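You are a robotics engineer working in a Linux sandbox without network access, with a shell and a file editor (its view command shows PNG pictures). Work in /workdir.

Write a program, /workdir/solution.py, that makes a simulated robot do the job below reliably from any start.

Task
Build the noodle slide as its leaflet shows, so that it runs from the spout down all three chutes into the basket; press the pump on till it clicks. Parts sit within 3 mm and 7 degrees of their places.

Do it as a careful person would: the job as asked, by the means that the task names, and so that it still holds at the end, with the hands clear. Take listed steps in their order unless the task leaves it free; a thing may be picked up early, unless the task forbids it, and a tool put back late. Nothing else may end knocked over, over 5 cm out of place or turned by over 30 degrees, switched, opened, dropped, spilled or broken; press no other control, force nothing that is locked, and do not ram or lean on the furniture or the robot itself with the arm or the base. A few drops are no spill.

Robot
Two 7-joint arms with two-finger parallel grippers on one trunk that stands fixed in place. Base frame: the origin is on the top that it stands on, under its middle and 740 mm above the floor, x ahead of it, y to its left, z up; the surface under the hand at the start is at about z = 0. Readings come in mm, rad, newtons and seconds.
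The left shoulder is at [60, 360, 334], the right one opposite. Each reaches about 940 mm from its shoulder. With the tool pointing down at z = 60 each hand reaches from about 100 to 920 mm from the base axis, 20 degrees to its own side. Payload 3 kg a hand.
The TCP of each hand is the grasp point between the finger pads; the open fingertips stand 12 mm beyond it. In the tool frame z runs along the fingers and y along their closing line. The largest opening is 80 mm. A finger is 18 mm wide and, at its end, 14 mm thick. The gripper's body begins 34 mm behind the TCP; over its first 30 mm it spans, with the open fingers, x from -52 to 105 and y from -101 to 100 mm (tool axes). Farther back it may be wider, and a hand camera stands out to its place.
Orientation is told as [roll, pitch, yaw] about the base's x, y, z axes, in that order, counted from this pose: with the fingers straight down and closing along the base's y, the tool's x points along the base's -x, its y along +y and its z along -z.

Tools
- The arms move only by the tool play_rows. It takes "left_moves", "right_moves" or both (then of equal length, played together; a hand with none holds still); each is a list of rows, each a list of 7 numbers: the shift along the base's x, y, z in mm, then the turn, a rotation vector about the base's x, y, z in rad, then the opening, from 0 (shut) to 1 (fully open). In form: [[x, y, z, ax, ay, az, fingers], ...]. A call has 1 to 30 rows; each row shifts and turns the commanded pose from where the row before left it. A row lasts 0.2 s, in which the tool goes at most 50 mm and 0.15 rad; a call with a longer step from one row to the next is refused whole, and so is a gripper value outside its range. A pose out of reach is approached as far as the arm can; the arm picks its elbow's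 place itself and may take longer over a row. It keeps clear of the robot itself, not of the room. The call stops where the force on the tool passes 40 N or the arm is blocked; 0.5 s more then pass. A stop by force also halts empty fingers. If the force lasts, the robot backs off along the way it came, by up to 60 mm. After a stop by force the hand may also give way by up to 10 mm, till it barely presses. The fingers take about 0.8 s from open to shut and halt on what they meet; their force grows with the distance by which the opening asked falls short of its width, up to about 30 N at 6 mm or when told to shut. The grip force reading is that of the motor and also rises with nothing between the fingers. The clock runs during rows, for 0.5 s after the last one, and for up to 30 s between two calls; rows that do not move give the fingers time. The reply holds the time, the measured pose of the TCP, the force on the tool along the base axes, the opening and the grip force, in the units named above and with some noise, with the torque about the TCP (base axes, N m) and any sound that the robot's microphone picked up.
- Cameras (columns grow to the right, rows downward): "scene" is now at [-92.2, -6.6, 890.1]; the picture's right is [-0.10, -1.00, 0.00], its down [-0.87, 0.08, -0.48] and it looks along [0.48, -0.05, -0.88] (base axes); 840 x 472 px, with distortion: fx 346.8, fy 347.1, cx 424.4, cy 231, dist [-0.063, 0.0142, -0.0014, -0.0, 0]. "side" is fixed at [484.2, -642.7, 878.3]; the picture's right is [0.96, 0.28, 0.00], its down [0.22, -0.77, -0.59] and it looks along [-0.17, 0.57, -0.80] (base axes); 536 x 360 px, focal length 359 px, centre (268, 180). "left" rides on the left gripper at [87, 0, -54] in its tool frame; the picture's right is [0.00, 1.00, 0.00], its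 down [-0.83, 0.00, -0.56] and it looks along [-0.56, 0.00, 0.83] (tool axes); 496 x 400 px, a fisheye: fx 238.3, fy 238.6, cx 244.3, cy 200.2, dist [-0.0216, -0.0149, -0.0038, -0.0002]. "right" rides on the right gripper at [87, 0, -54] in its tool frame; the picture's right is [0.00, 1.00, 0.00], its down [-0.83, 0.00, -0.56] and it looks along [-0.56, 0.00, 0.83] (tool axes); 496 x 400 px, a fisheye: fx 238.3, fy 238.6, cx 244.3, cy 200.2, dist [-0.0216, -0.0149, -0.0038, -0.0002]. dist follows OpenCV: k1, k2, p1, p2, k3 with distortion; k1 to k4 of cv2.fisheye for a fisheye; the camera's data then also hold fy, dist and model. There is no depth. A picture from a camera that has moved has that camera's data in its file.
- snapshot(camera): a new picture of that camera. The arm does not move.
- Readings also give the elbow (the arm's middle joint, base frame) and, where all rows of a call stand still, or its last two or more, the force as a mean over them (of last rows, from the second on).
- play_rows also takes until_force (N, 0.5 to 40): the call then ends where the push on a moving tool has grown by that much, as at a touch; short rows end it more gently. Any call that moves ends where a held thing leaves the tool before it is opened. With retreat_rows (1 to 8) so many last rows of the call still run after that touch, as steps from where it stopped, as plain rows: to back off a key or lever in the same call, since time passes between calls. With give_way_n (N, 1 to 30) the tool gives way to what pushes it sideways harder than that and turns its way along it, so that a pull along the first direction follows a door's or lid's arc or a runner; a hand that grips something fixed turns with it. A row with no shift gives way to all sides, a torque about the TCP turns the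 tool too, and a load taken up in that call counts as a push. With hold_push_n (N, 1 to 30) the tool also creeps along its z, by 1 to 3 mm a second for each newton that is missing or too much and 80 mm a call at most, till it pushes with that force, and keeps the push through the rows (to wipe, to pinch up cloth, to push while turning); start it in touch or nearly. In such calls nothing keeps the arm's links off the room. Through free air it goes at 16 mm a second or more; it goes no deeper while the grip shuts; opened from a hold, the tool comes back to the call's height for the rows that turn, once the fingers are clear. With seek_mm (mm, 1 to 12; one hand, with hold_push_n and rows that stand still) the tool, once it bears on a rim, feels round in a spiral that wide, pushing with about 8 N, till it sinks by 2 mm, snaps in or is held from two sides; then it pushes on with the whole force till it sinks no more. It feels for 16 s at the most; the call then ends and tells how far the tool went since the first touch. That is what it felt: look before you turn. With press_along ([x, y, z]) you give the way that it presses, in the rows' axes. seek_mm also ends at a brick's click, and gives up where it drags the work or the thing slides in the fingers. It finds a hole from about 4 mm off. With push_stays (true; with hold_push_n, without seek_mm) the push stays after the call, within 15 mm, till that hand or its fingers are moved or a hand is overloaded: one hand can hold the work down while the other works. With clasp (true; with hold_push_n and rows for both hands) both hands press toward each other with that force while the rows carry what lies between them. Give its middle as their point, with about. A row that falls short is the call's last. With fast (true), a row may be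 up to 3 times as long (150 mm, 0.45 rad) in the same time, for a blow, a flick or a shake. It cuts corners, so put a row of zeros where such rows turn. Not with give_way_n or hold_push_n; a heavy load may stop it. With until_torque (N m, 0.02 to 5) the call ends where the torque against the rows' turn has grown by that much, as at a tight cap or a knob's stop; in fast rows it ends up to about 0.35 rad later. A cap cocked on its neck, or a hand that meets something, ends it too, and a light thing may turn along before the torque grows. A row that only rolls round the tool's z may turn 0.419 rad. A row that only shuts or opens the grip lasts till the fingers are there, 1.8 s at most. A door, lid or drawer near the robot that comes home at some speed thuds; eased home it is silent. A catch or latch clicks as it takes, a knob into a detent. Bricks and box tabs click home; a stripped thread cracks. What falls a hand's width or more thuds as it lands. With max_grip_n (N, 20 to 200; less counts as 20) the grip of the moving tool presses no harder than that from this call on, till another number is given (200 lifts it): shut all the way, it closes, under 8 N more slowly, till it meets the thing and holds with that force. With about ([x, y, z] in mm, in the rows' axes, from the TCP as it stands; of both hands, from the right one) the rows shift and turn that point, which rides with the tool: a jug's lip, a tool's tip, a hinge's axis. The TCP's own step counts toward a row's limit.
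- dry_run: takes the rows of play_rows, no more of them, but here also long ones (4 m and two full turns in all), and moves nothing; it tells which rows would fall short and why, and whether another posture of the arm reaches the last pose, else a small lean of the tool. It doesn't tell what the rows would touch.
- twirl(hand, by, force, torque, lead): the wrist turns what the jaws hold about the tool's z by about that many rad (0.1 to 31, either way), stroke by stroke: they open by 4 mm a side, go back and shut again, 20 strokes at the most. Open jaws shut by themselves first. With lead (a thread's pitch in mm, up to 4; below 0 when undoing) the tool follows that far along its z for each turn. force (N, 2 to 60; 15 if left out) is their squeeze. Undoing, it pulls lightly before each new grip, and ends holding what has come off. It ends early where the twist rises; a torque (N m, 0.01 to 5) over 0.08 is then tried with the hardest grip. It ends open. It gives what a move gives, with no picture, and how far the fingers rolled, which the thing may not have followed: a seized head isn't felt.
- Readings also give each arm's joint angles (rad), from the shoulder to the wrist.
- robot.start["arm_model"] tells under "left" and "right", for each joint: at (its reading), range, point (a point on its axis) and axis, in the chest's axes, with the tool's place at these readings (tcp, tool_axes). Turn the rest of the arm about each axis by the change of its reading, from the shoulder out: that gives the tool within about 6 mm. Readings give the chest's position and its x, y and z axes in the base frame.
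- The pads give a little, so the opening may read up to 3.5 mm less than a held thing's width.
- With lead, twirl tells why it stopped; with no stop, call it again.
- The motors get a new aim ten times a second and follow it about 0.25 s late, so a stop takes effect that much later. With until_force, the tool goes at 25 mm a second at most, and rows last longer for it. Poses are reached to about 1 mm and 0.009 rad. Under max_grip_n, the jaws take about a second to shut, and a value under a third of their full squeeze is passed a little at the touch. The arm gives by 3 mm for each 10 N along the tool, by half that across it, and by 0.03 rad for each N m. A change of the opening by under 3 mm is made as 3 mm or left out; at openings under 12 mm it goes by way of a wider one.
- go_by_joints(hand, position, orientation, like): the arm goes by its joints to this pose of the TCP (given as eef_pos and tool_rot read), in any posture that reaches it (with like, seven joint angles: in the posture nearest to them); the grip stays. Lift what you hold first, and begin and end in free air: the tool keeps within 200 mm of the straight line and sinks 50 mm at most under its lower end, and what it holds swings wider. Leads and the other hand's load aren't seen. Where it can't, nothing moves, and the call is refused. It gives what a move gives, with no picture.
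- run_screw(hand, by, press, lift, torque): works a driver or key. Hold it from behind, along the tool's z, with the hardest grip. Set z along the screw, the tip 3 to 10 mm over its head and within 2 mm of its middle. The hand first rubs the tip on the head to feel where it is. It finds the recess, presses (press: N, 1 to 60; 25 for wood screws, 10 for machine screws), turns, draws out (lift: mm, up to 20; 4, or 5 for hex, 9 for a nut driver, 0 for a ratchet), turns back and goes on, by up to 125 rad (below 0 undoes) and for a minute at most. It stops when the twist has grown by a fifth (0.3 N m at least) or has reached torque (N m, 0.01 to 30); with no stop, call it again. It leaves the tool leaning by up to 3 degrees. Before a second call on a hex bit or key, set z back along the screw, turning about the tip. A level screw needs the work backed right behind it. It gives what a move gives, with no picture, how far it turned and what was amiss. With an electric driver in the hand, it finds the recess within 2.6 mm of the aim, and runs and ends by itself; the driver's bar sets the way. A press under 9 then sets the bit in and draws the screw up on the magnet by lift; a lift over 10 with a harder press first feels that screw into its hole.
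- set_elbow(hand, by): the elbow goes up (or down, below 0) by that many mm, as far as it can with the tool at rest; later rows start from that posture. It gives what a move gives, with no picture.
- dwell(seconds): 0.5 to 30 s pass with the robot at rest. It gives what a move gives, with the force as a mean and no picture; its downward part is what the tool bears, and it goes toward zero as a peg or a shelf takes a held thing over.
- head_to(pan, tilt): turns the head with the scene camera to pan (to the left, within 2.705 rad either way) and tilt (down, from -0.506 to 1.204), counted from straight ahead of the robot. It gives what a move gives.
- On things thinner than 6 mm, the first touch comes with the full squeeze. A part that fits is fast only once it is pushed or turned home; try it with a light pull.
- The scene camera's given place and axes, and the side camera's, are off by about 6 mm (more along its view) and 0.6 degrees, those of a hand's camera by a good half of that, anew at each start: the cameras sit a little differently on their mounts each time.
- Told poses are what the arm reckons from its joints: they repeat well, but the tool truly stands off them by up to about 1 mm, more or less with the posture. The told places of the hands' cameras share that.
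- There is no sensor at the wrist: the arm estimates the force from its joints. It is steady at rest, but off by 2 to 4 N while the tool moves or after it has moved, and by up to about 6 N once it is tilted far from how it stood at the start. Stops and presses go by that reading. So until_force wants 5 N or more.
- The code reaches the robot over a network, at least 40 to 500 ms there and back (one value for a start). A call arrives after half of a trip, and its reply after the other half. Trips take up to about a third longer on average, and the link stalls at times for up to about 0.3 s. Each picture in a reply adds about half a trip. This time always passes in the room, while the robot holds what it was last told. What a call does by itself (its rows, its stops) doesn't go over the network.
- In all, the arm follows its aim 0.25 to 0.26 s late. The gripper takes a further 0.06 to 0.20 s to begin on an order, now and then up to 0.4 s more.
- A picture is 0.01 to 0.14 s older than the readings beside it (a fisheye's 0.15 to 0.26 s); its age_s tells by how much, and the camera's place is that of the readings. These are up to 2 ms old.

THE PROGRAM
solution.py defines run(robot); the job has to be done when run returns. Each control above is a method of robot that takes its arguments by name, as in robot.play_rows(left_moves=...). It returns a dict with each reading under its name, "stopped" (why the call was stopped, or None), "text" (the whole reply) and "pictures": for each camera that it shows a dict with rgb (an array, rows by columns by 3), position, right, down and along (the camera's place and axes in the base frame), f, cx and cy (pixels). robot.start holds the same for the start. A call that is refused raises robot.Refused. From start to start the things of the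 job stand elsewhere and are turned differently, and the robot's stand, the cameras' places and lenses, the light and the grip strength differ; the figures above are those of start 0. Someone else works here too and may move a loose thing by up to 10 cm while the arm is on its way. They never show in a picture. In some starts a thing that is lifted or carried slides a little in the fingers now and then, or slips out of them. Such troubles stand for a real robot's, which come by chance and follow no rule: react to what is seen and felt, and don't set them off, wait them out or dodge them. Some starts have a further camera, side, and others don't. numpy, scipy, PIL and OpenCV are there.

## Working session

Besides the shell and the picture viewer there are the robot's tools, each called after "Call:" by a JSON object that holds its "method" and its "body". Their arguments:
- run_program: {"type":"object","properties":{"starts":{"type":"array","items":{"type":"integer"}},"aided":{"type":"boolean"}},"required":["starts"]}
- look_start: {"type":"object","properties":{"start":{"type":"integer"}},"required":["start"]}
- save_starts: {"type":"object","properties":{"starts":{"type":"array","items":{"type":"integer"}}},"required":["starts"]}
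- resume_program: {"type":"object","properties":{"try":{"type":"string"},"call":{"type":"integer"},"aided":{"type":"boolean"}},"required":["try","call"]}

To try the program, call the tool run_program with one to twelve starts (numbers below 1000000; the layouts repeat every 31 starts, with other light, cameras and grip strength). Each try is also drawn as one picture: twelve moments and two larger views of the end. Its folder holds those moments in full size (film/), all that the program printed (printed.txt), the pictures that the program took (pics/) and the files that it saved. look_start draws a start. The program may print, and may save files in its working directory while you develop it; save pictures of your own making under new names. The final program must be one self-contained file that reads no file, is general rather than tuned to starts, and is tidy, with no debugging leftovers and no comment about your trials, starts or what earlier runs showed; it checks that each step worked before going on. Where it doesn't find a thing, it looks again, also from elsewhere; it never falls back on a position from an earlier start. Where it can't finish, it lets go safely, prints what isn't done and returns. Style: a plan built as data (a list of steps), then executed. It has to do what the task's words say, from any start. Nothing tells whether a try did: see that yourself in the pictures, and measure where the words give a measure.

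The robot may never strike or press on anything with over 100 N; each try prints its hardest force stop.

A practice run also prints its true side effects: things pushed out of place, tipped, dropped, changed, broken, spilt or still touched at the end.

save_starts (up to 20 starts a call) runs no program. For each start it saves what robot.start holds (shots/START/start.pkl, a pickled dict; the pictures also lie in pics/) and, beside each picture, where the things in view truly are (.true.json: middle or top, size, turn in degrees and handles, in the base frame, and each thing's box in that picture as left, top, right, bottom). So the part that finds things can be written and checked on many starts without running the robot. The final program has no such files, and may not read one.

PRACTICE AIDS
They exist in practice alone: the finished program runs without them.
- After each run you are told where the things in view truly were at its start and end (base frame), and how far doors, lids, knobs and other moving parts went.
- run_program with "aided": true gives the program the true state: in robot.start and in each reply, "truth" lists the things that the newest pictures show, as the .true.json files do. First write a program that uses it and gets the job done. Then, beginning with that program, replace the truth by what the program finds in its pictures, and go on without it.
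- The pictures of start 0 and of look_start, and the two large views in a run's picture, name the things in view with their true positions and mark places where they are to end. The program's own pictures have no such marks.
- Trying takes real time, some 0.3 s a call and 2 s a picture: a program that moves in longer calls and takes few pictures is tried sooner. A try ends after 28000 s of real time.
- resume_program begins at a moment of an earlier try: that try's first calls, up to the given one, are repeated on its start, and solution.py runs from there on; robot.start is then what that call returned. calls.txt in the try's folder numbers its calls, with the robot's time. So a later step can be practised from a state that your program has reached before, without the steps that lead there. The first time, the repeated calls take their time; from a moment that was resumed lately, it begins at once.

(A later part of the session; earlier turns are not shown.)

```bash
cd /workdir && cat src/f_find.py src/g_rig.py src/h_room.py
```

```text
# ---------------------------------------------------------------------------
# Finding things: colour proposes poses, edges decide
# ---------------------------------------------------------------------------

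def colour_vote(views, colour, points, known):
    """The share of the views in which each point has the colour, leaving out what known things account for."""
    total, count = np.zeros(len(points)), np.full(len(points), 0.3)
    for view in views:
        free = np.ones(view.rgb.shape[:2], np.float32)
        for skin in (thing.skin for thing in known if thing.kind.colour == colour):
            outline = view.pixels(skin)
            outline = outline[view.shows(skin, outline)]
            if len(outline):
                cv2.fillConvexPoly(free, cv2.convexHull(np.int32(outline.round())), 0)
        pixels = view.pixels(points)
        shown = view.shows(points, pixels) * sample(free, pixels)
        total += sample(view.colours[colour], pixels) * shown
        count += shown
    return total / count


@functools.cache
def templates(kind):
    """The kind at rest in many ways: the cell size, and for each way a pose, cells on it and cells beside it."""
    mesh, found = kind.mesh, []
    cell = max(5.0, mesh.radius / 20)
    for roll, pitch in kind.attitudes:
        turns = 1 if kind.round_body and pitch % 180 == 0 else 16 if mesh.radius < 60 else 36
        for yaw in kind.yaws or np.arange(turns) * 360 / turns:
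            pose = turn(Z, yaw) @ turn(Y, pitch) @ turn(X, roll) @ shift(-mesh.middle)
            pose = shift(0, 0, BASIN_FLOOR - apply(pose, mesh.corners)[:, 2].min()) @ pose
            skin = apply(pose, mesh.skin)
            on = np.unique(np.round(skin[skin[:, 2] < kind.band] / cell).astype(int), axis=0)
            half = np.abs(on[:, :2]).max() + 3
            footprint = np.zeros((2 * half + 1,) * 2, bool)
            footprint[on[:, 0] + half, on[:, 1] + half] = True
            away = ndimage.distance_transform_edt(~ndimage.binary_fill_holes(footprint))
            ring = np.argwhere((away > 0.9) & (away < 2.3)) - half
            spread = np.arange(120)
            beside = np.column_stack([ring[spread * len(ring) // 120], on[spread * 7919 % len(on), 2]])
            found.append((pose, on[spread * len(on) // 120], beside))
    return cell, *(np.array(column) for column in zip(*found))


@functools.cache
def square_ends(kind):
    """A round part's socket and peg, which alone tell how it is turned."""
    sheets = [("any", socket())] + [("any", peg(kind.top))] * bool(kind.top)
    return Kind("ends", "any", Mesh(*sheets, spacing=1.5))


def nearest_views(views, point, count):
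    seen = [v for v in views if v.shows(point, v.pixels(point))]
    return sorted(seen, key=lambda v: np.linalg.norm(v.eye - point) / v.focal[0])[:count]


def likeness(thing, views, others):
    """How well edges and colours bear out the thing; 0 where it is not in view."""
    mesh, fills = thing.kind.mesh, []
    for colour, patch in mesh.patches.items():
        own = patch[::len(patch) // 60 + 1]
        points = apply(thing.pose, own)
        total = count = 0.0
        for view in views:
            pixels, eye = view.pixels(points), apply(inv(thing.pose), view.eye)
            shown = view.shows(points, pixels) & ~hidden_by(others, view.eye, points)
            shown &= mesh.depth(eye, unit(own - eye)) > np.linalg.norm(own - eye, axis=1) - 12
            total += sample(view.colours[colour], pixels)[shown].sum()
            count += shown.sum()
        if colour == thing.kind.colour:
            main = ramp(total / (count + 4), 0.1, 0.5)
        if count > 5 and colour != "any":
            fills.append(ramp(total / count, -0.3, 0.4))
    return edge_support(thing, views, others) * main * np.mean(fills or 0)


def overlaps(thing, other):
    """Whether much of the thing would lie in the other, or under the leaflet."""
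    axes = 2 if other.kind is LEAFLET else 3
    return np.mean(cKDTree(other.skin[:, :axes]).query(thing.skin[::3, :axes], distance_upper_bound=5)[0] < 5) > 0.3


def upright_tie(thing, z, give):
    """Ties a thing to standing straight at a height, within so many mm."""
    guess = upright(*place_of(thing.pose)[:2], z, yaw_of(thing.pose))
    return {thing: (guess, stiffness(thing.pose, guess, [100, 100, give, 0.05, 0.05, 100]))}


def best_fit(kind, guesses, views, others, reaches):
    """The guessed pose that fits best once it is refined, as (likeness, thing)."""
    tried = []
    for pose in guesses:
        thing = Thing(kind, pose)
        fit([thing], views, others, reaches, None if kind in PARTS else upright_tie(thing, 0, 0.05))
        tried.append((likeness(thing, views, others), thing))
    return max(tried, key=lambda entry: entry[0])


def settle_peg(thing, views, others):
    """Turns a round part about its axis to where its peg and socket fit the views best. Tells how well they do."""
    ends, angles = square_ends(thing.kind), np.arange(0, 90, 5)
    support = [edge_support(Thing(ends, thing.pose @ turn(Z, a)), views, [thing, *others]) for a in angles]
    smooth = ndimage.gaussian_filter1d(support, 0.8, mode="wrap")
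    if smooth.max() > 0.08:
        thing.pose = thing.pose @ turn(Z, wrap(angles[smooth.argmax()], 90))
    return smooth.max()


def find(kind, views, known, low, high, wanted):
    """Up to so many things of a kind, other than the known ones, between two corners on the table."""
    cell, poses, on, beside = templates(kind)
    margin = np.abs(beside[..., :2]).max()
    xs, ys = (np.arange(a - margin * cell, b + (margin + 1) * cell, cell) for a, b in zip(low, high))
    grid = np.stack(np.meshgrid(xs, ys, np.arange(on[..., 2].max() + 1) * cell, indexing="ij"), axis=-1)
    coarse = grid[1::3, 1::3, ::2]
    rough = colour_vote(views, kind.colour, coarse.reshape(-1, 3), known).reshape(coarse.shape[:3])
    likely = cv2.resize(np.uint8(ndimage.maximum_filter(rough.max(axis=2), 3) > 0.2), grid.shape[1::-1]) > 0
    vote = np.zeros(grid.shape[:3], np.float32)
    vote[likely] = colour_vote(views, kind.colour, grid[likely].reshape(-1, 3), known).reshape(-1, grid.shape[2])
    for thing in known:
        cells = np.round((thing.skin - grid[0, 0, 0]) / cell).astype(int)
        vote[tuple(cells[((cells >= 0) & (cells < vote.shape)).all(axis=1)].T)] = -1
    vote[ndimage.minimum_filter(vote, 3) < 0] = 0
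    spots = np.argwhere(vote.max(axis=2)[margin:-margin, margin:-margin] > (0.4 if kind in PARTS else -1)) + margin
    strides = np.array(vote.strides) // vote.itemsize
    index, flat = (spots @ strides[:2])[:, None], vote.ravel()
    scores = np.array([flat[index + a].mean(axis=1) - flat[index + b].mean(axis=1)
                       for a, b in zip(on @ strides, beside @ strides)])
    places = grid[spots[:, 0], spots[:, 1], 0]
    found, steepest = [], max(tilt_of(pose) for pose in poses) + 15
    for _ in range(wanted + 5):
        if scores.max(initial=0) < 0.12 or sum(score > 1.5 * CONVINCING for score, _ in found) == wanted:
            break
        near = np.linalg.norm(places - places[scores.max(axis=0).argmax()], axis=1) < 12 + kind.mesh.radius / 5
        local = np.where(near, scores, 0)
        guesses = [shift(places[local[k].argmax()]) @ poses[k] for k in np.argsort(-local.max(axis=1))[:14]]
        scores[:, near] = 0
        close = nearest_views(views, apply(guesses[0], kind.mesh.middle), 7)
        others = known + [thing for _, thing in found]
        _, thing = best_fit(kind, guesses, close, others, (1.4 * cell, cell, 3))
        rivals = [thing.pose] + [thing.pose @ rival for rival in kind.rivals if tilt_of(thing.pose @ rival) < steepest]
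        score, thing = best_fit(kind, rivals, close, others, (cell, 4, 3, 2, 2))
        DEBUG and print('   ',kind.name,round(local.max(),2),round(score,2),thing.middle.round(),len(close))  #DEV
        if score > CONVINCING and len(close) >= min(2, len(views)) and not any(overlaps(thing, other) for other in others):
            thing.views = close
            found.append((score, thing))
            scores[:, cKDTree(thing.skin[:, :2]).query(places[:, :2])[0] < 8] = 0
    return [thing for _, thing in sorted(found, key=lambda entry: -entry[0])[:wanted]]


# ---------------------------------------------------------------------------
# The robot's controls
# ---------------------------------------------------------------------------

SIDE = {"left": 1, "right": -1}
OTHER = {"left": "right", "right": "left"}


class Trouble(Exception):
    """Something did not go as planned."""


class Rig:
    """The robot, in terms of poses and views."""

    def __init__(self, robot):
        self.robot, self.state = robot, dict(robot.start)
        self.arms = {hand: Arm(robot.start, hand) for hand in SIDE}
        self.mounts = {camera: np.eye(4) for camera in ("scene", *SIDE)}
        self.asked = dict.fromkeys(SIDE, MAX_OPENING)
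        self.last_moved = "left"
        self.sounds = []

    def call(self, control, **arguments):
        try:
            reply = getattr(self.robot, control)(**arguments)
        except self.robot.Refused as refusal:
            raise Trouble(f"{control} was refused: {refusal}") from None
        if control != "snapshot":
            self.state.update(reply)
        if "heard" in reply:
            self.sounds.append(str(reply["heard"]))
        return reply

    def tool(self, hand):
        pose = shift(self.state[f"{hand}_eef_pos"])
        pose[:3, :3] = Rotation.from_euler("xyz", self.state[f"{hand}_tool_rot"]).as_matrix()
        return pose @ FINGERS_DOWN

    def posture(self, hand):
        return np.array(self.state[f"{hand}_joint angles"])

    def width(self, hand):
        return self.state[f"{hand}_grip_width"]

    def force(self, hand):  #DEV
        return np.array(self.state[f"{hand}_wrist_force"])  #DEV
  #DEV
    def rows(self, hand, poses):
        fingers = min(1.0, self.asked[hand] / MAX_OPENING)
        return [[*step_between(a, b).tolist(), fingers] for a, b in zip([self.tool(hand), *poses], poses)]

    def play(self, hand, poses, **options):
        """Goes through the poses, one to a row. Returns the last reply."""
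        rows, self.last_moved = self.rows(hand, poses), hand
        for first in range(0, len(rows), 30):
            reply = self.call("play_rows", **{f"{hand}_moves": rows[first:first + 30]}, **options)
            if reply["stopped"]:
                break
        return reply

    def slide(self, hand, goal, mm=30.0, **options):
        """Goes straight to a pose, by so many mm a row. Returns why it stopped short, or None."""
        return self.play(hand, poses_between(self.tool(hand), goal, mm, mm / 300) + [goal], **options)["stopped"]

    def settle(self, hand, goal):
        """Goes to a pose close by, and corrects what it misses it by."""
        for _ in range(4):
            self.play(hand, [goal, goal])
            distance, angle = gap_between(self.tool(hand), goal)
            if distance < 0.6 and angle < 0.4:
                break

    def fingers(self, hand, opening):
        if opening != self.asked[hand]:
            self.asked[hand] = opening
            self.play(hand, [self.tool(hand)] * 2)

    def jump(self, hand, goal, posture):
        """Goes by the joints to a pose and posture. Tells whether the robot found a way."""
        angles = Rotation.from_matrix((goal @ FINGERS_DOWN)[:3, :3]).as_euler("xyz")
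        try:
            return not self.call("go_by_joints", hand=hand, position=place_of(goal).tolist(), orientation=angles.tolist(),
                                 like=posture.tolist())["stopped"]
        except Trouble:
            return False

    def look(self, camera):
        picture = self.call("snapshot", camera=camera)["pictures"][camera]
        hands, balls = [], [[[0, 0, 10, 60]]]       # the foot of the head's stand, and then the arms
        for hand, arm in self.arms.items():
            balls.append([[arm.shoulder[0] - back, arm.shoulder[1], 0, 88] for back in (0, 50, 100)])
            boxes = hand_boxes(self.width(hand))
            hands.append((self.tool(hand), np.delete(boxes, CAMERA_BOXES, axis=0) if hand == camera else boxes))
            seen = arm.ball_link < (4 if hand == camera else 7)
            balls.append(np.column_stack([arm.balls(self.posture(hand))[0], arm.ball_radius])[seen])
        told, pads = frame(picture["right"], picture["along"], picture["position"]), []
        if camera in SIDE:
            told = self.tool(camera) @ CAMERA_ON_TOOL
            pads = [Thing(PAD, self.tool(camera) @ turn(Z, a) @ shift(0, self.width(camera) / 2, 0)) for a in (0, 180)]
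        return View(picture, told, self.mounts[camera], hands, np.concatenate(balls), pads)


# ---------------------------------------------------------------------------
# Free space, and paths through it
# ---------------------------------------------------------------------------

FLOOR = 9.0             # just above the boards that the parts lie on
HIGH = 400.0            # a hand at this height is well above everything
TIGHT, ROOMY = 1.5, 16.0
HEAD_STAND = np.concatenate([thinned(cylinder(55, z, z + 1).reshape(-1, 3), 5) for z in range(0, 900, 15)])


@dataclass(eq=False)
class Stance:
    """An arm's hand, its pose, joint angles and opening, and the points of what it holds (in the tool frame)."""
    hand: str
    tool: np.ndarray
    q: np.ndarray
    opening: float = MAX_OPENING
    load: np.ndarray = field(default_factory=lambda: np.zeros((0, 3)))


class Room:
    """What one arm has to keep clear of: the things, the table, the other arm, and all beyond the workplace."""

    def __init__(self, rig, hand, things, other, bounds, floor):
        self.hand, self.arm, self.bounds, self.floor = hand, rig.arms[hand], bounds, floor
        self.middle = np.array([420, bounds[:, 1].mean() + 100 * SIDE[hand]])
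        far_arm = rig.arms[other.hand]
        self.far_balls, self.far_berth = far_arm.balls(other.q)[0], far_arm.berth
        far_hand = apply(other.tool, np.concatenate([hand_skin(round(other.opening)), other.load]))
        cloud = Cloud(np.concatenate([HEAD_STAND, far_hand, *(thing.skin for thing in things)]))
        self.tree, self.hand_gap = cloud.tree, cloud.gap
        self.near = self.arm.ball_link <= 1

    def link_gap(self, q, tools, opening):
        """The least gap of the links to anything, and of the hand to the links, over many postures."""
        balls, radii = self.arm.balls(q), self.arm.ball_radius
        moving = self.arm.ball_link > 1
        centres, sizes = balls[:, moving], radii[moving]
        gaps = [(self.tree.query(centres, distance_upper_bound=100)[0] - sizes).min(),
                (centres[..., 2] - sizes).min() - self.floor,
                (centres[..., :2] - sizes[:, None] - self.bounds[0]).min(),
                (self.bounds[1] - centres[..., :2] - sizes[:, None]).min(),
                (np.linalg.norm(centres[:, :, None] - self.far_balls, axis=3) - sizes[:, None] - self.far_berth).min()]
        berth = np.concatenate([self.arm.berth[self.near], self.far_berth])
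        for tool, own in zip(tools, balls):
            others = apply(inv(tool), np.concatenate([own[self.near], self.far_balls]))
            gaps.append((box_distances(others, hand_boxes(opening)) - berth).min())
        return min(gaps)

    def is_clear(self, stance, tools, margin):
        """Whether the hand and its load keep a margin at all these poses."""
        corners = box_corners(hand_boxes(stance.opening))
        for tool in tools:
            extent, load = apply(tool, corners), apply(tool, stance.load)
            if (min(extent[:, 2].min(), load[:, 2].min(initial=np.inf)) < self.floor + margin
                    or (extent[:, :2] < self.bounds[0]).any() or (extent[:, :2] > self.bounds[1]).any()
                    or self.hand_gap(tool, stance.opening) < margin
                    or self.tree.query(load, distance_upper_bound=margin)[0].min(initial=np.inf) < margin):
                return False
        return True

    def postures(self, tool, opening, like=None, margin=10):
        """Good joint angles for a tool pose, best first, as (cost, angles)."""
        (options,), (reached,) = self.arm.postures(tool)
        found = []
        for q in options[reached]:
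            cost = 12 * max(0.0, 0.27 - self.arm.slack(q)) + 0.7 * abs(q[2]) + 0.3 * abs(q[4]) + 2 * max(0.0, 1.8 - q[3])
            if self.arm.slack(q) > 0.06 and (gap := self.link_gap(q, [tool], opening)) > margin:
                found.append((cost + max(0.0, 10 - gap) + (0 if like is None else 0.3 * np.abs(q - like).sum()), q))
        return sorted(found, key=lambda entry: entry[0])

    def ascent(self, stance, height):
        """Up to a height, if need be slanting inwards or off the shoulder: the poses and the angles at the top, or None."""
        rise, here = max(0.0, height - stance.tool[2, 3]), place_of(stance.tool)[:2]
        inwards, outwards = self.middle - here, unit(here - self.arm.shoulder[:2])
        slants = itertools.product((0.3 * inwards, 70 * outwards, 0.6 * inwards, 140 * outwards), (0.4 * rise, 0))
        for aside, straight in ((np.zeros(2), rise), *slants):
            corner, top = raised(stance.tool, straight), shift(*aside, rise) @ stance.tool
            first, second = evenly([stance.tool, corner]), evenly([corner, top]) if aside.any() else []
            postures = self.arm.follow(stance.q, first + second)
            if (postures is not None and self.link_gap(postures, first + second, stance.opening) > 0
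                    and self.is_clear(stance, first, TIGHT) and self.is_clear(stance, second[1:], ROOMY / 2)):
                return first + second, postures[-1]
        return None

    def path(self, start, goal, q):
        """Up, across and down to a tool pose: the poses on the way and the stance at the end, or None."""
        end = Stance(start.hand, goal, q, start.opening, start.load)
        for lift in (0, 30, 70, 120, 180, 250):
            height = min(start.tool[2, 3], goal[2, 3]) + lift
            rising = self.ascent(start, height)
            sinking = rising and self.ascent(end, height)
            if not sinking:
                continue
            up, over = rising[0][-1], sinking[0][-1]
            arc = self.arm.tools(np.linspace(rising[1], sinking[1], 8))
            arc = [nudged(pose, step_between(arc[0], up) * (1 - t) + step_between(arc[-1], over) * t)
                   for pose, t in zip(arc, np.linspace(0, 1, 8))]
            across = evenly(arc)
            near = [min(gap_between(pose, tool)[0] for tool in (start.tool, goal)) < 15 for pose in across]
            if all(self.is_clear(start, [pose], TIGHT if close else ROOMY) for pose, close in zip(across, near)):
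                poses = rising[0] + across + sinking[0][-2::-1] + [goal]
                postures = self.arm.follow(start.q, poses)
                if postures is not None and self.link_gap(postures[::2], poses[::2], start.opening) > 0:
                    return poses, Stance(start.hand, goal, postures[-1], start.opening, start.load)
        return None


def raised(pose, height):
    return shift(0, 0, height) @ pose


def backed(tool, distance):
    return tool @ shift(0, 0, -distance)


def evenly(poses, mm=35.0, rad=0.12):
    """Poses a row apart along the line through the given ones."""
    steps = [step_between(a, b) for a, b in zip(poses, poses[1:])]
    rows = np.cumsum([0] + [max(np.linalg.norm(s[:3]) / mm, np.linalg.norm(s[3:]) / rad, 1e-6) for s in steps])
    places = np.interp(np.linspace(0, rows[-1], int(rows[-1]) + 2)[1:-1], rows, np.arange(len(poses)))
    return [nudged(poses[int(t)], steps[int(t)] * (t % 1)) for t in places] + [poses[-1]]
```

```bash
cd /workdir && cat src/i_plan.py src/l_job.py
```

```text
# ---------------------------------------------------------------------------
# Choosing grasps, hand-overs and ways
# ---------------------------------------------------------------------------

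STAND_OFF = 70.0        # the hand looks at a part from this far before it takes it and after it has left it
LIFT = 55.0
HOVER = PEG_LENGTH + 24.0


@dataclass(eq=False)
class Grasp:
    tool: np.ndarray        # in the part's frame
    width: float
    opening: float          # of the fingers as they come and go
    cost: float = 0.0

    @property
    def lean(self):
        return tilt_of(self.tool @ FINGERS_DOWN)


@dataclass
class Pick:
    hand: str
    grasp: Grasp
    q: np.ndarray           # at the stand-off
    lifted: Stance = None
    cost: float = 0.0


@dataclass
class HandOver:
    meeting: np.ndarray     # the part's pose
    giver_q: np.ndarray
    taker: Pick


@dataclass
class Delivery:
    seat: np.ndarray
    q: np.ndarray           # at the hover
    cost: float


@dataclass(frozen=True)
class Effort:
    """How far the planner goes to find a way."""
    fine: bool              # more grasps, with less room to spare
    lean: float             # degrees by which the hand may lean as it sets the part down
    hand_overs: int


EFFORTS = (Effort(False, 55, 0), Effort(False, 55, 1), Effort(True, 55, 0), Effort(True, 55, 1),
           Effort(True, 100, 0), Effort(True, 100, 1))
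ASIDE = (Effort(False, 55, 0), Effort(True, 65, 0))     # for setting a part down on the way


def grasps_of(kind, pose, fine):
    """The grasps of a part, with some closing level however it lies."""
    level = np.degrees(np.arctan2(pose[2, 1], pose[2, 0])) if tilt_of(pose) > 8 else 0.0
    stride, leeway, found = (0.5, 8.0, []) if fine else (1.0, 14.0, [])
    for grip in (grip for grip in kind.grips if fine or grip.cost < AWKWARD):
        bearings = level + np.arange(0, 360, 15 * stride) if grip.all_round else [0]
        pitches = np.interp(np.arange(0, len(grip.pitches) - 0.9, stride), range(len(grip.pitches)), grip.pitches)
        flips = (0,) if grip.all_round and np.allclose(grip.pose[:2, 2:], 0) else (0, 180)
        for pitch, flip in itertools.product(np.unique(wrap(np.append(pitches, -pitches))), flips):
            tool = grip.pose @ turn(Y, pitch) @ turn(Z, flip) @ FINGERS_DOWN @ shift(0, 0, -PAD_MIDDLE)
            found += [Grasp(turn(Z, b) @ tool, grip.width, grip.width + leeway, grip.cost) for b in bearings]
    return found


@functools.cache
def all_grasps(kind, fine):
    return [grasp for grasp in grasps_of(kind, np.eye(4), fine) if grasp.cost < AWKWARD]


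def kept_still(kind, grasp, before, after):
    """The grasp, turned back by as much as a round part is newly seen to be turned about its axis."""
    back = turn(Z, -yaw_of(inv(before) @ after) if kind.round_body else 0)
    return replace(grasp, tool=back @ grasp.tool)


def load_of(kind, grasp):
    return apply(inv(grasp.tool), thinned(kind.mesh.skin, 5))


@functools.cache
def cloud_of(kind):
    return Cloud(kind.mesh.skin)


def fits_round(kind, grasp):
    """Whether the fingers can come down on the part and shut without meeting it elsewhere."""
    gap = cloud_of(kind).gap
    return (gap(grasp.tool, grasp.width + 4) > 0.3
            and all(gap(backed(grasp.tool, d), grasp.opening) > 1.5 for d in (0, 15, 30)))


def depth_in_floor(kind, pose, grasp):
    """By how much the open hand would be too low for what the part rests on."""
    ground = np.clip(apply(pose, kind.mesh.corners)[:, 2].min(), 0, FLOOR)
    heights = apply(pose @ grasp.tool, box_corners(hand_boxes(grasp.opening)))[:, 2]
    return max(0.0, ground + 2 - heights.min(), FLOOR + 2 - heights[:8 * len(PALM_BOXES)].min())


class Planner:
    """Finds how a part can get from a pose to one of some seats. With a goal, these are stops on the way there."""

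    def __init__(self, shop, part, pose, seats, goal=()):
        self.shop, self.part, self.kind, self.pose, self.seats, self.goal = shop, part, part.kind, pose, seats, goal
        self.rooms = {hand: shop.room(hand, without=part, other=shop.resting(OTHER[hand])) for hand in SIDE}
        self.picks, self.seatings = functools.cache(self._picks), functools.cache(self._seatings)
        self.dead_ends = {}

    def leads_on(self, seat):
        if self.goal and id(seat) not in self.dead_ends:
            onward = Planner(self.shop, self.part, seat, self.goal)
            self.dead_ends[id(seat)] = not any(onward.best_pick(effort) for effort in EFFORTS[:2])
        return not self.dead_ends.get(id(seat))

    def pick_by(self, hand, grasp, margin):
        """How a hand gets to a grasp of the part and lifts it, or None."""
        room, tool, opening = self.rooms[hand], self.pose @ grasp.tool, grasp.opening
        coming = [backed(tool, d) for d in (15, 30, 50, STAND_OFF)]
        going = [raised(tool, z) for z in (20, 40, LIFT)]
        gap = room.hand_gap(tool, opening)
        if (gap < 2 or any(mm < 4 and angle < 12 for mm, angle in (gap_between(tool, bad) for bad in self.shop.failed))
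                or not fits_round(self.kind, grasp) or any(room.hand_gap(t, opening) < 2 for t in coming + going)):
            return None
        for strain, q in room.postures(tool, opening, margin=margin):
            before, after = room.arm.follow(q, coming), room.arm.follow(q, going)
            if before is not None and after is not None and room.link_gap(before, coming, opening) > 0:
                lifted = Stance(hand, going[-1], after[-1], grasp.width, load_of(self.kind, grasp))
                return Pick(hand, grasp, before[-1], lifted, grasp.cost + strain + max(0.0, 12 - gap) / 3)
        return None

    def _picks(self, hand, fine):
        """Ways for a hand to take the part where it lies."""
        options = []
        for grasp in grasps_of(self.kind, self.pose, fine):
            tool = self.pose @ grasp.tool
            tilt, slant = tilt_of(tool @ FINGERS_DOWN), np.degrees(np.arcsin(min(1.0, abs(tool[2, 1]))))
            short = depth_in_floor(self.kind, self.pose, grasp) / -tool[2, 2] if tilt < 62 else np.inf
            if short < 5:
                cost = grasp.cost + tilt / 15 + slant / 20 + short / 3 + (grasp.lean / 15 if grasp.lean < 55 else 0)
                options.append(replace(grasp, tool=backed(grasp.tool, short), cost=cost))
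        picks = (self.pick_by(hand, grasp, 0 if fine else 10) for grasp in sorted(options, key=lambda g: g.cost))
        return list(itertools.islice(filter(None, picks), 150 if fine else 60))

    def can_get_to(self, pick):
        stand_off = backed(self.pose @ pick.grasp.tool, STAND_OFF)
        return self.rooms[pick.hand].ascent(Stance(pick.hand, stand_off, pick.q, pick.grasp.opening), HIGH) is not None

    def _seatings(self, hand, grasp, lean):
        """The seats at which this hand can set the part down and let go, leaning by so many degrees at most."""
        room, opening, found = self.rooms[hand], grasp.opening, []
        for seat in self.seats:
            tool = seat @ grasp.tool
            if tilt_of(tool @ FINGERS_DOWN) > lean:
                continue
            going = [backed(tool, d) for d in (25, 50, STAND_OFF)]
            gap = min(room.hand_gap(t, opening) for t in (tool, raised(tool, 20), raised(tool, HOVER), *going))
            if gap < 3 or depth_in_floor(self.kind, seat, grasp) > 2:
                continue
            for strain, q in room.postures(tool, opening)[:1]:
                before, after = room.arm.follow(q, [raised(tool, HOVER)]), room.arm.follow(q, going)
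                if before is not None and after is not None and room.link_gap(after, going, opening) > 0:
                    found.append(Delivery(seat, before[-1], strain + max(0.0, 14 - gap) / 3))
        return found

    def delivery(self, stance, grasp, effort):
        """How the holding hand gets the part to a seat, or None."""
        room = self.rooms[stance.hand]
        options = [replace(option, cost=option.cost + 0.25 * np.abs(option.q - stance.q).max())
                   for option in self.seatings(stance.hand, grasp, effort.lean) if not self.dead_ends.get(id(option.seat))]
        for option in sorted(options, key=lambda option: option.cost)[:6]:
            tool = option.seat @ grasp.tool
            way = room.path(stance, raised(tool, HOVER), option.q)
            if way and room.arm.follow(way[1].q, [tool, backed(tool, STAND_OFF)]) is not None and self.leads_on(option.seat):
                return option
        return None

    def takers(self, giver, grasp, effort):
        """Grasps by which the other hand can take the part from this one, best first."""
        holding = Cloud(apply(grasp.tool, hand_skin(round(grasp.width))))
        leaving = Cloud(np.concatenate([apply(backed(grasp.tool, d), hand_skin(round(grasp.opening))) for d in (0, 25)]))
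        last, options, found = effort.hand_overs == 1, [], []
        for other in all_grasps(self.kind, effort.fine):
            apart = np.degrees(np.arccos(np.clip(other.tool[:3, 2] @ grasp.tool[:3, 2], -1, 1)))
            if apart > 65 and not (last and other.lean > effort.lean - 8):
                options.append((other.cost + last * other.lean / 8 + max(0, 100 - apart) / 20, other))
        for cost, other in sorted(options, key=lambda entry: entry[0]):
            gap = leaving.gap(other.tool, other.width)
            for d in (0, 20, 45) if gap > 3 else ():
                gap = min(gap, holding.gap(backed(other.tool, d), other.opening))
            if gap > 3 and fits_round(self.kind, other):
                onward = [option.cost for option in self.seatings(OTHER[giver], other, effort.lean)] if last else [0]
                if onward:
                    found.append((cost + max(0.0, 10 - gap) / 2 + min(onward), other))
            if len(found) == 8:
                break
        return [other for _, other in sorted(found, key=lambda entry: entry[0])]

    def meetings(self, giver, grasp, other):
        """Poses of the part at which both hands can hold it, best first, with both arms' angles."""
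        arms, side = self.shop.rig.arms, SIDE[giver]
        ahead, back = grasp.tool[:3, 2], other.tool[:3, 2]
        middle = np.clip(self.shop.middle, -100, 100)
        ups = [-back, -back - ahead / 2, -back - ahead]
        if np.linalg.norm(back + ahead) < 0.5:
            ups = [sign * np.cross(grasp.tool[:3, 1], ahead) for sign in (1, -1)]
        poses = []
        for up, swing in itertools.product(ups, (0, -30, 30, -60, 60)):
            turned = turn(Z, swing - 90 * side) @ inv(frame(ahead - back, up, place_of(grasp.tool)))
            poses += [shift(x, middle + y * side, z) @ turned
                      for x, y, z in itertools.product((300, 400), (-170, 0, 170), (230, 330))]
        poses = np.array(poses)
        costs, angles = poses[:, 2, 3] / 200, []
        for hand, tool in ((giver, grasp.tool), (OTHER[giver], other.tool)):
            q, reached = arms[hand].postures(poses @ tool, (0.0, -0.8, 0.8))
            strain = 12 * np.maximum(0, 0.45 - arms[hand].slack(q)) + 0.5 * np.abs(q[..., 2])
            strain[~reached] = np.inf
            costs = costs + strain.min(axis=1)
            angles.append(q[np.arange(len(q)), strain.argmin(axis=1)])
        return [(poses[k], angles[0][k], angles[1][k]) for k in np.argsort(costs)[:60] if costs[k] < 7]

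    def roomy_meetings(self, stance, grasp, other):
        """Those meetings that are well clear of all else, and that the taker can get to."""
        giver, taker = stance.hand, OTHER[stance.hand]
        for meeting, giver_q, taker_q in self.meetings(giver, grasp, other):
            giving = replace(stance, tool=meeting @ grasp.tool, q=giver_q)
            taking = Stance(taker, meeting @ other.tool, taker_q, other.width, load_of(self.kind, other))
            if not all(self.rooms[s.hand].is_clear(s, [s.tool], FAR - 1) for s in (giving, taking)):
                continue
            room = self.shop.room(taker, without=self.part, other=giving)
            coming = room.arm.follow(taker_q, [backed(taking.tool, d) for d in (35, STAND_OFF)])
            if coming is not None and room.link_gap(taker_q, [taking.tool], other.width) > 15:
                waiting = Stance(taker, backed(taking.tool, STAND_OFF), coming[-1], other.opening)
                if room.ascent(waiting, HIGH):
                    yield HandOver(meeting, giver_q, Pick(taker, other, coming[-1], taking))

    def hand_over(self, stance, grasp, effort):
        """How the holding hand passes the part on, so that it gets to a seat, or None."""
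        room, rest = self.rooms[stance.hand], replace(effort, hand_overs=effort.hand_overs - 1)
        for other in self.takers(stance.hand, grasp, effort)[:3]:
            for plan in itertools.islice(self.roomy_meetings(stance, grasp, other), 5):
                giving = plan.meeting @ grasp.tool
                way = room.path(stance, giving, plan.giver_q)
                if (way and room.arm.follow(way[1].q, [backed(giving, d) for d in (35, STAND_OFF)]) is not None
                        and self.onward(plan.taker.lifted, other, [rest])):
                    return plan
        return None

    def onward(self, stance, grasp, efforts=EFFORTS):
        """What the holding hand is to do next: a delivery, a hand-over or None."""
        plans = ((self.hand_over if effort.hand_overs else self.delivery)(stance, grasp, effort) for effort in efforts)
        return next(filter(None, plans), None)

    def best_pick(self, effort):
        """The best way to take the part that leads on to a seat, or None."""
        picks = sorted((pick for hand in SIDE for pick in self.picks(hand, effort.fine)), key=lambda pick: pick.cost)
        if effort.hand_overs:
            picks = itertools.islice(filter(self.can_get_to, picks), 30 // effort.hand_overs ** 2)
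            return next((pick for pick in picks if self.hand_over(pick.lifted, pick.grasp, effort)), None)
        least, best = np.inf, None
        for pick in picks:
            found = pick.cost < least - 0.5 and self.delivery(pick.lifted, pick.grasp, effort)
            if found and pick.cost + found.cost < least and self.can_get_to(pick):
                least, best = pick.cost + found.cost, pick
        return best


# ---------------------------------------------------------------------------
# The job, in the leaflet's order
# ---------------------------------------------------------------------------

@dataclass(frozen=True)
class Step:
    action: str
    kind: Kind = BASIN
    site: str = "all"
    level: int = 0                          # how many parts are under it
    headings: tuple = (0, 90, 180, 270)     # degrees from the basin's x axis that it may face

    def __str__(self):
        return f"{self.action} {self.kind.name} ({self.site})"


PLAN = [
    Step("fit", DISH, "red post"),
    Step("fit", BASKET, "ring"),
    Step("fit", PUMP, "black post"),
    Step("press", PUMP, "black post"),
    Step("fit", JOINT, "first green post"),
    Step("fit", CHUTE, "first green post", 1, (180,)),
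    Step("fit", JOINT, "second green post"),
    Step("fit", JOINT, "second green post", 1),
    Step("fit", CHUTE, "second green post", 2, (-90,)),
    Step("fit", JOINT, "third green post"),
    Step("fit", JOINT, "third green post", 1),
    Step("fit", JOINT, "third green post", 2),
    Step("fit", CHUTE, "third green post", 3, (0,)),
    Step("fit", RISER, "black post", 1),
    Step("fit", SPOUT, "black post", 2, (0,)),
    Step("inspect"),
]
MOST_TRIES = 14         # at any one step, recoveries included


def carry_out(builder):
    """Does the first step that is not done, for as long as there is one. Returns the steps that are left."""
    tries, troubled = collections.Counter(), False
    while (left := [step for step in PLAN if not builder.is_done(step)]) and tries[left[0]] < MOST_TRIES:
        tries[left[0]] += 1
        try:
            if troubled:
                builder.recover()
            else:
                dump(builder.shop)  #DEV
                note("STEP", left[0], left[0].level)  #DEV
                getattr(builder, left[0].action)(left[0])
            troubled = False
        except Trouble as trouble:
            print(f"{left[0]}: {trouble}")
            note("TROUBLE", trouble)  #DEV
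            troubled = True
    return left


def clear_hands(builder):
    shop = builder.shop
    if shop.hold and shop.is_held():
        builder.put_aside()
    for hand in SIDE:
        shop.rest(hand)
        builder.rig.fingers(hand, MAX_OPENING)


def run(robot):
    builder, left = Builder(Shop(Rig(robot))), PLAN
    try:
        builder.shop.survey()
        left = carry_out(builder)
        clear_hands(builder)
    except Trouble as trouble:
        print("Giving up:", trouble)
    print("Not done: " + ", ".join(map(str, left)) if left else "The slide is built.")
```

```bash
cd /workdir && cat src/j_shop.py
```

```text
# ---------------------------------------------------------------------------
# What is known about the workplace, and how the hands get about in it
# ---------------------------------------------------------------------------

LEVELS = (0.0, BASIN_FLOOR, 8.0)    # what a part can stand on: the table, the basin, a board
UNSEEN_TOP = 170.0      # no part stands higher on the table than this
PARTS_REACH = 640.0     # the parts lie up to this far to either side of the basin
BOARD = 400.0           # parts on one board lie within this of each other
SEARCHED = ((370, 0), (220, -280), (220, 280), (500, -280), (500, 280), (170, 0), (560, 0), (350, -480), (350, 480))


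@dataclass
class Hold:
    hand: str
    part: Thing
    grasp: Grasp
    source: np.ndarray      # where the part was taken from
    troubles: int = 0


def viewpoint(target, distance, yaw, elevation):
    """The tool pose from which the hand's camera looks at a point."""
    tool = turn(Z, yaw) @ turn(Y, elevation - 56) @ FINGERS_DOWN
    camera = tool @ CAMERA_ON_TOOL
    return shift(np.asarray(target) - camera[:3, 2] * distance - place_of(camera)) @ tool


class Shop:
    def __init__(self, rig):
        self.rig = rig
        self.basin = None
        self.loose = []
        self.stacks = {site: [] for site in (*POSTS, "ring")}
        self.floor = UNSEEN_TOP
        self.hold = None
        self.failed = []        # tool poses of grasps that went wrong
        self.surprises = []     # pictures that did not show what was expected
        self.leads = []         # where missing parts were last seen

    @property
    def middle(self):
        return self.basin.middle[1] if self.basin else 0.0

    @property
    def built(self):
        return [part for stack in self.stacks.values() for part in stack]

    @property
    def free_hands(self):
        return [hand for hand in SIDE if not (self.hold and self.hold.hand == hand)]

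    def things(self, *without):
        return [thing for thing in (self.basin, *self.built, *self.loose, self.hold and self.hold.part)
                if thing is not None and thing not in without]

    def missing(self, kind):
        return kind.count - sum(thing.kind is kind for thing in self.things())

    def stance(self, hand):
        stance = Stance(hand, self.rig.tool(hand), self.rig.posture(hand), self.rig.width(hand))
        if hand not in self.free_hands:
            stance.load = load_of(self.hold.part.kind, self.hold.grasp)
        return stance

    def resting(self, hand):
        tool = shift(380, SIDE[hand] * max(450, SIDE[hand] * self.middle + 420), 450) @ FINGERS_DOWN
        return Stance(hand, tool, self.rig.arms[hand].postures(tool, (0.0,))[0][0, 0])

    def room(self, hand, without=None, other=None):
        bounds = np.array([[-300, min(-620, self.middle - 620)], [780, self.middle + 640]])
        things = self.things(without, self.hold and self.hold.part)
        return Room(self.rig, hand, things, other or self.stance(OTHER[hand]), bounds, self.floor)

    def seats(self, step):
        """The poses in which the step's part is in its place."""
        if step.site == "ring":
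            return [self.basin.pose @ shift(*RING, BASIN_FLOOR) @ turn(Z, yaw) for yaw in range(0, 360, 30)]
        top = self.basin.pose @ shift(*POSTS[step.site][1:], POST_TOP)
        for below in self.stacks[step.site][:step.level]:
            top = below.pose @ shift(0, 0, below.kind.top)
        return [top @ turn(Z, heading) for heading in step.headings]

    def spots(self, part, source):
        """Poses at the roomiest places in which a part can be put aside, upright or as it lay."""
        others = cKDTree(np.concatenate([thing.skin[:, :2] for thing in self.things(part)]))
        places = np.array([(x, self.middle + side * y, LEVELS[-1])
                           for x in (280, 340, 400, 460) for y in (240, 300, 360) for side in SIDE.values()])
        room = np.minimum(others.query(places[:, :2])[0], 90) - np.linalg.norm(places[:, :2] - [380, 0], axis=1) / 8
        chosen, poses = [], []
        for place in places[np.argsort(-room)]:
            if len(chosen) < 3 and all(np.linalg.norm(place - other) > 100 for other in chosen):
                chosen.append(place)
        for place, yaw, attitude in itertools.product(chosen, range(0, 360, 45), (np.eye(4), source)):
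            pose = turn(Z, yaw) @ shift(-apply(attitude, part.kind.mesh.middle)) @ attitude
            poses.append(shift(place - Z * apply(pose, part.kind.mesh.corners)[:, 2].min()) @ pose)
        return [pose for pose in poses if others.query(apply(pose, part.kind.mesh.skin)[:, :2])[0].min() > 15]

    # Moving

    def go(self, hand, poses):
        stopped = self.rig.play(hand, [*poses, poses[-1]])["stopped"]
        distance, angle = gap_between(self.rig.tool(hand), poses[-1])
        if stopped or distance > 5 or angle > 3:
            raise Trouble(f"the {hand} hand ended {distance:.0f} mm and {angle:.0f} degrees short ({stopped})")

    def climb(self, hand):
        stance = self.stance(hand)
        if stance.tool[2, 3] < HIGH - 10:
            way = self.room(hand).ascent(stance, HIGH)
            note("   blind climb", hand, stance.tool, stance.q) if not way else None  #DEV
            self.rig.play(hand, way[0] if way else evenly([stance.tool, raised(stance.tool, HIGH - stance.tool[2, 3])]))
            if self.rig.tool(hand)[2, 3] < HIGH - 70:
                raise Trouble(f"the {hand} hand can't get up")

    def rest(self, hand):
        resting = self.resting(hand)
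        if np.abs(self.rig.posture(hand) - resting.q).max() > 0.3 or max(gap_between(self.rig.tool(hand), resting.tool)) > 8:
            self.climb(hand)
            if not self.rig.jump(hand, resting.tool, resting.q):
                self.rig.slide(hand, shift(place_of(resting.tool) - place_of(self.rig.tool(hand))) @ self.rig.tool(hand))
                if not self.rig.jump(hand, resting.tool, resting.q):
                    raise Trouble(f"the {hand} hand does not get to its resting place")

    def travel(self, hand, goal, q):
        """Brings a hand to a pose, if there is a clear way. An empty one takes up the posture q on the way."""
        room, stance = self.room(hand), self.stance(hand)
        way = room.path(stance, goal, q)
        if hand in self.free_hands and (way is None or np.abs(way[1].q - q).max() > 0.4):
            above = room.ascent(Stance(hand, goal, q, stance.opening), HIGH)
            if above:
                self.climb(hand)
                jumped = self.rig.jump(hand, above[0][-1], above[1])
                way = ([*above[0][::-1], goal], None) if jumped else room.path(self.stance(hand), goal, q)
        if way:
            self.go(hand, way[0])
        return way is not None

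    def withdraw(self, hand):
        """Takes a hand to its resting place, by a planned way if there is one."""
        resting = self.resting(hand)
        if not self.travel(hand, resting.tool, resting.q):
            self.rest(hand)

    # Looking over the table

    def look_from(self, hand, tools):
        """A picture from the first of the poses that the hand can get to, as a list; empty if there is none."""
        room, stance = self.room(hand), self.stance(hand)
        for tool in tools:
            postures = room.postures(tool, stance.opening, stance.q)
            if postures and room.is_clear(stance, [tool], ROOMY) and self.travel(hand, tool, postures[0][1]):
                return [self.rig.look(hand)]
        return []

    def look_at(self, hand, target, distance, yaw, elevation):
        swings = (0, 20, -20, 40, -40, 70, -70)
        return self.look_from(hand, [viewpoint(target, distance, yaw + swing, elevation) for swing in swings])

    def look_over(self, hand):
        """Pictures of the basin and of the table on this hand's side of it."""
        side, centre = SIDE[hand], place_of(self.basin.pose)
        y = centre[1] + side * 310
        self.rest(OTHER[hand])
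        sights = ((centre, 320, -75 * side, 60), (centre + 60 * X, 380, 0, 75), (centre, 320, 50 * side, 60),
                  ((350, y + 50 * side, 20), 340, 60 * side, 58), ((430, y, 20), 340, 0, 62),
                  ((300, y, 20), 380, 0, 90), ((330, y, 20), 340, -150 * side, 60))
        return [view for sight in sights for view in self.look_at(hand, *sight)]

    def look_around(self, target, distance=310, count=4):
        """Pictures of a place from several sides."""
        views = []
        for hand in sorted(self.free_hands, key=lambda hand: -SIDE[hand] * (target[1] - self.middle)):
            tools = [viewpoint(target, distance, -yaw * SIDE[hand], elevation) for elevation in (60, 85, 48)
                     for yaw in (-90, -60, -30, 0, 30, 60, 90, 120, 150, 180, -150, -120)]
            while len(views) < count and tools:
                self.rest(OTHER[hand])
                new = self.look_from(hand, tools := [tool for tool in tools if all(
                    np.linalg.norm(place_of(tool @ CAMERA_ON_TOOL) - view.eye) > 0.55 * distance for view in views)])
                views, tools = views + new, tools if new else []
        return views

    def find_basin(self):
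        for pan, aside in ((0.25, 0), (0.0, 150), (0.55, 150), (-0.4, 0)):
            for hand in SIDE:
                tool = shift(-aside, 0, aside / 2) @ self.resting(hand).tool
                self.climb(hand)
                self.rig.jump(hand, tool, self.rig.arms[hand].postures(tool, (0.0,))[0][0, 0])
            self.rig.call("head_to", pan=pan, tilt=1.1)
            found = find(BASIN, [self.rig.look("scene")], [], (200, -300), (520, 450), 1)
            if found:
                return found[0]
        raise Trouble("the basin is not to be seen")

    def survey(self):
        """Finds the basin, the leaflet and the parts, and how the hands' cameras sit on their mounts."""
        self.basin, self.loose = None, []
        self.basin = self.find_basin()
        views = [view for hand in SIDE for view in self.look_over(hand)]
        self.basin = best_fit(BASIN, [self.basin.pose, self.basin.pose @ turn(Z, 180)], views, [], (14, 10, 7, 5))[1]
        self.calibrate(views, (12, 9, 7, 5, 4, 3, 2, 2))
        self.find_missing(views)
        self.calibrate(views, (3, 2, 2))
        self.search()

    def calibrate(self, views, reaches):
        fit([self.basin], views, self.things(self.basin), reaches, upright_tie(self.basin, 0.2, 0.1),
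            [self.rig.mounts[hand] for hand in SIDE])
        note("basin", self.basin.pose, likeness(self.basin, views, []), *self.rig.mounts.values())  #DEV

    def find(self, kind, views, wanted):
        x, reach = ((500, 750), 250) if kind is LEAFLET else ((60, 680), PARTS_REACH)
        low, high = np.column_stack([x, self.middle + np.array([-reach, reach])])
        return find(kind, views, self.things(), low, high, wanted)

    def find_missing(self, views):
        for kind in filter(self.missing, (LEAFLET, *PARTS)):
            for thing in self.find(kind, views, self.missing(kind)):
                self.loose.append(thing)
                if kind in PARTS:
                    self.refine(thing, thing.views)

    def seen_in_place(self, thing, views):
        """Whether the views show a thing where it is believed to be; None where too few of them look there."""
        others = self.things(thing)
        close = nearest_views([v for v in views if not hidden_by(others, v.eye, thing.middle[None])[0]], thing.middle, 4)
        return self.sight(thing, close, 0.4, 1)[0] > 0.8 * CONVINCING if len(close) > 1 else None

    def forget(self, part):
        self.loose.remove(part)
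        self.leads.append(part.middle)

    def take_stock(self, views):
        """Drops from the books what the views show to be gone, and looks in them for all that is missing."""
        close = [view for view in nearest_views(views, self.basin.middle, 5) if np.linalg.norm(view.eye - self.basin.middle) < 450]
        if len(close) > 1 and not self.follow_basin(close):
            centre = self.basin.middle[:2]
            for found in find(BASIN, close, [], centre - 130, centre + 130, 1):
                self.move_basin(found.pose)
                self.follow_basin(close)
        seen = {part: self.seen_in_place(part, views) for part in self.loose if part.kind in PARTS}
        gone = [part for part in seen if seen[part] is False]
        note("gone", *(p.kind.name for p in gone), *(p.pose for p in gone)) if gone else None  #DEV
        for part in seen:       # a board takes along all that is on it
            if not seen[part] and any(np.linalg.norm(part.middle - other.middle) < BOARD for other in gone):
                self.forget(part)
        self.find_missing(views)
        for stack in self.stacks.values():
            if stack and not self.missing(stack[-1].kind) and self.seen_in_place(stack[-1], views) is False:
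                note("doubted", stack[-1].kind.name, stack[-1].pose)  #DEV
                for part in self.find(stack[-1].kind, views, 1):
                    if likeness(part, part.views, self.things()) > 1.5 * CONVINCING:
                        note("come off", part.kind.name, part.pose)  #DEV
                        self.loose.append(part)
                        stack.pop()

    def search(self):
        """Looks from more places for as long as something is missing, first where it was last seen."""
        self.floor = UNSEEN_TOP
        places = [np.array([x, self.middle + y, 20]) for x, y in SEARCHED]
        visited = []
        while any(map(self.missing, (LEAFLET, *PARTS))) and (self.leads or places):
            place = np.array([*(self.leads or places).pop(0)[:2], 20])
            if all(np.linalg.norm(place - earlier) > 90 for earlier in visited):
                note("search", place, *(k.name for k in (LEAFLET, *PARTS) if self.missing(k)))  #DEV
                visited.append(place)
                self.take_stock(self.look_around(place, 340))
        self.floor, self.leads = FLOOR, []

    def look_again(self, place):
        """Finds out what has moved near a place."""
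        for hand in SIDE:
            self.climb(hand)
        self.floor = UNSEEN_TOP
        views, self.surprises = self.surprises + self.look_around(np.array([*place[:2], 20])), []
        self.take_stock(views)
        self.search()

    # Looking closely

    def sight(self, part, views, mm, degrees, reaches=(3, 2, 2)):
        """The pose near the known one that fits the views, as (likeness, pose)."""
        seen, others = Thing(part.kind, part.pose), self.things(part)
        tie = part.pose, stiffness(part.pose, part.pose, [mm] * 3 + [degrees] * 3)
        fit([seen], views, others, reaches, {seen: tie})
        return likeness(seen, views, others), seen.pose

    def refine(self, part, views):
        """Fits a loose part to all views of it, and stands it straight where they allow that."""
        others = self.things(part)
        fit([part], views, others, (3, 2))
        if part.kind.keyed:
            settle_peg(part, views, others)
        fit([part], views, others, (2, 2))
        least, middle = 0.85 * likeness(part, views, others), part.middle
        for level in LEVELS if tilt_of(part.pose) < 20 and part.pose[2, 3] < 16 else ():
            straight = Thing(part.kind, upright(*middle[:2], level, yaw_of(part.pose)) @ shift(*-part.kind.mesh.middle[:2], 0))
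            fit([straight], views, others, (4, 3, 2, 2), upright_tie(straight, level, 0.15))
            if (score := likeness(straight, views, others)) > least:
                least, part.pose = score, straight.pose
        note(part.kind.name, part.pose, likeness(part, views, others), len(views))  #DEV

    def move_basin(self, pose):
        move = pose @ inv(self.basin.pose)
        for thing in (self.basin, *self.built):
            thing.pose = move @ thing.pose

    def follow_basin(self, views):
        """Follows the basin, and what is built on it, to where the views show it close by. Tells whether they do."""
        seen, others = Thing(BASIN, self.basin.pose), self.things(self.basin)
        guess = upright(*place_of(seen.pose)[:2], 0, yaw_of(seen.pose))
        fit([seen], views, others, (5, 3, 2, 2), {seen: (guess, stiffness(guess, guess, [20, 20, 0.7, 0.15, 0.15, 10]))})
        score = likeness(seen, views, others)
        note("   basin seen", inv(self.basin.pose) @ seen.pose, score)  #DEV
        if score > CONVINCING:
            self.move_basin(seen.pose)
        return score > CONVINCING

    def sight_basin(self, view):
        if not self.follow_basin([view]):
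            raise Trouble("the basin is not where it was")

    def sight_loose(self, part, view):
        """Checks that a loose part is still where it was, and adds the view to those of it."""
        score, pose = self.sight(part, [view], 1, 3, (6, 4, 3, 2))
        aside = np.cross(apply(pose, part.kind.mesh.middle) - part.middle, unit(part.middle - view.eye))
        note("   loose seen", inv(part.pose) @ pose, score, np.linalg.norm(aside))  #DEV
        if score < CONVINCING or np.linalg.norm(aside) > 2.5:
            self.forget(part)
            self.surprises.append(view)
            raise Trouble(f"the {part.kind.name} is not where it was")
        part.views = [view, *part.views[:5]]
        self.refine(part, part.views)

    def is_held(self):
        return self.rig.asked[self.hold.hand] == 0 and self.rig.width(self.hold.hand) > max(1.0, self.hold.grasp.width / 3)

    def sight_held(self, *views):
        """Finds how the part now sits in the fingers. Tells whether it is seen there."""
        hold, tool = self.hold, self.rig.tool(self.hold.hand)
        part, others = hold.part, self.things(hold.part)
        part.pose = tool @ inv(hold.grasp.tool)
        pads, tried = tool @ shift(0, 0, PAD_MIDDLE), []
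        slips = [(sunk, Y * pitch) for sunk in (0, 6, 12) for pitch in (0, 12, -12, 28, -28)]
        for sunk, swing in slips + [(0, X * 4), (0, X * -4), (0, Z * 5), (0, Z * -5)]:
            seen = Thing(part.kind, raised(pads @ spin(np.radians(swing)) @ inv(pads) @ part.pose, -sunk))
            for reaches in ((8, 6, 4, 3), (2, 2)):
                fit([seen], views, others, reaches, {seen: (seen.pose, stiffness(seen.pose, pads, [1.5, 1, 1.5, 3, 3, 3]))})
                if part.kind.keyed and len(reaches) > 2:
                    settle_peg(seen, views, others)
            tried.append((likeness(seen, views, others), seen.pose))
            if len(tried) == 1 and tried[0][0] > 2 * CONVINCING and np.linalg.norm(seen.middle - part.middle) < 2:
                break
        score, pose = max(tried, key=lambda entry: entry[0])
        note("   held seen", inv(tool) @ pose @ inv(part.pose) @ tool, score, len(tried))  #DEV
        if score > 0.75 * CONVINCING:
            part.pose, hold.grasp = pose, replace(hold.grasp, tool=inv(pose) @ tool)
        return score > 0.75 * CONVINCING

    def sight_placed(self, part, seat, view):
        """Finds a part that stands free over its seat, at any height on the peg. Tells whether it is seen there."""
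        others, tried = self.things(part), []
        for height in (0, 4, 8, 12):
            seen = Thing(part.kind, raised(seat, height))
            tie = seen.pose, stiffness(seen.pose, seen.pose, [0.5, 0.5, 3, 1, 1, 3])
            fit([seen], [view], others, (5, 4, 3, 2, 2), {seen: tie})
            tried.append((likeness(seen, [view], others), seen.pose))
        score, part.pose = max(tried, key=lambda entry: entry[0])
        note("   placed", inv(seat) @ part.pose, score, np.array([t[0] * 100 for t in tried]).round())  #DEV
        return score > CONVINCING
```

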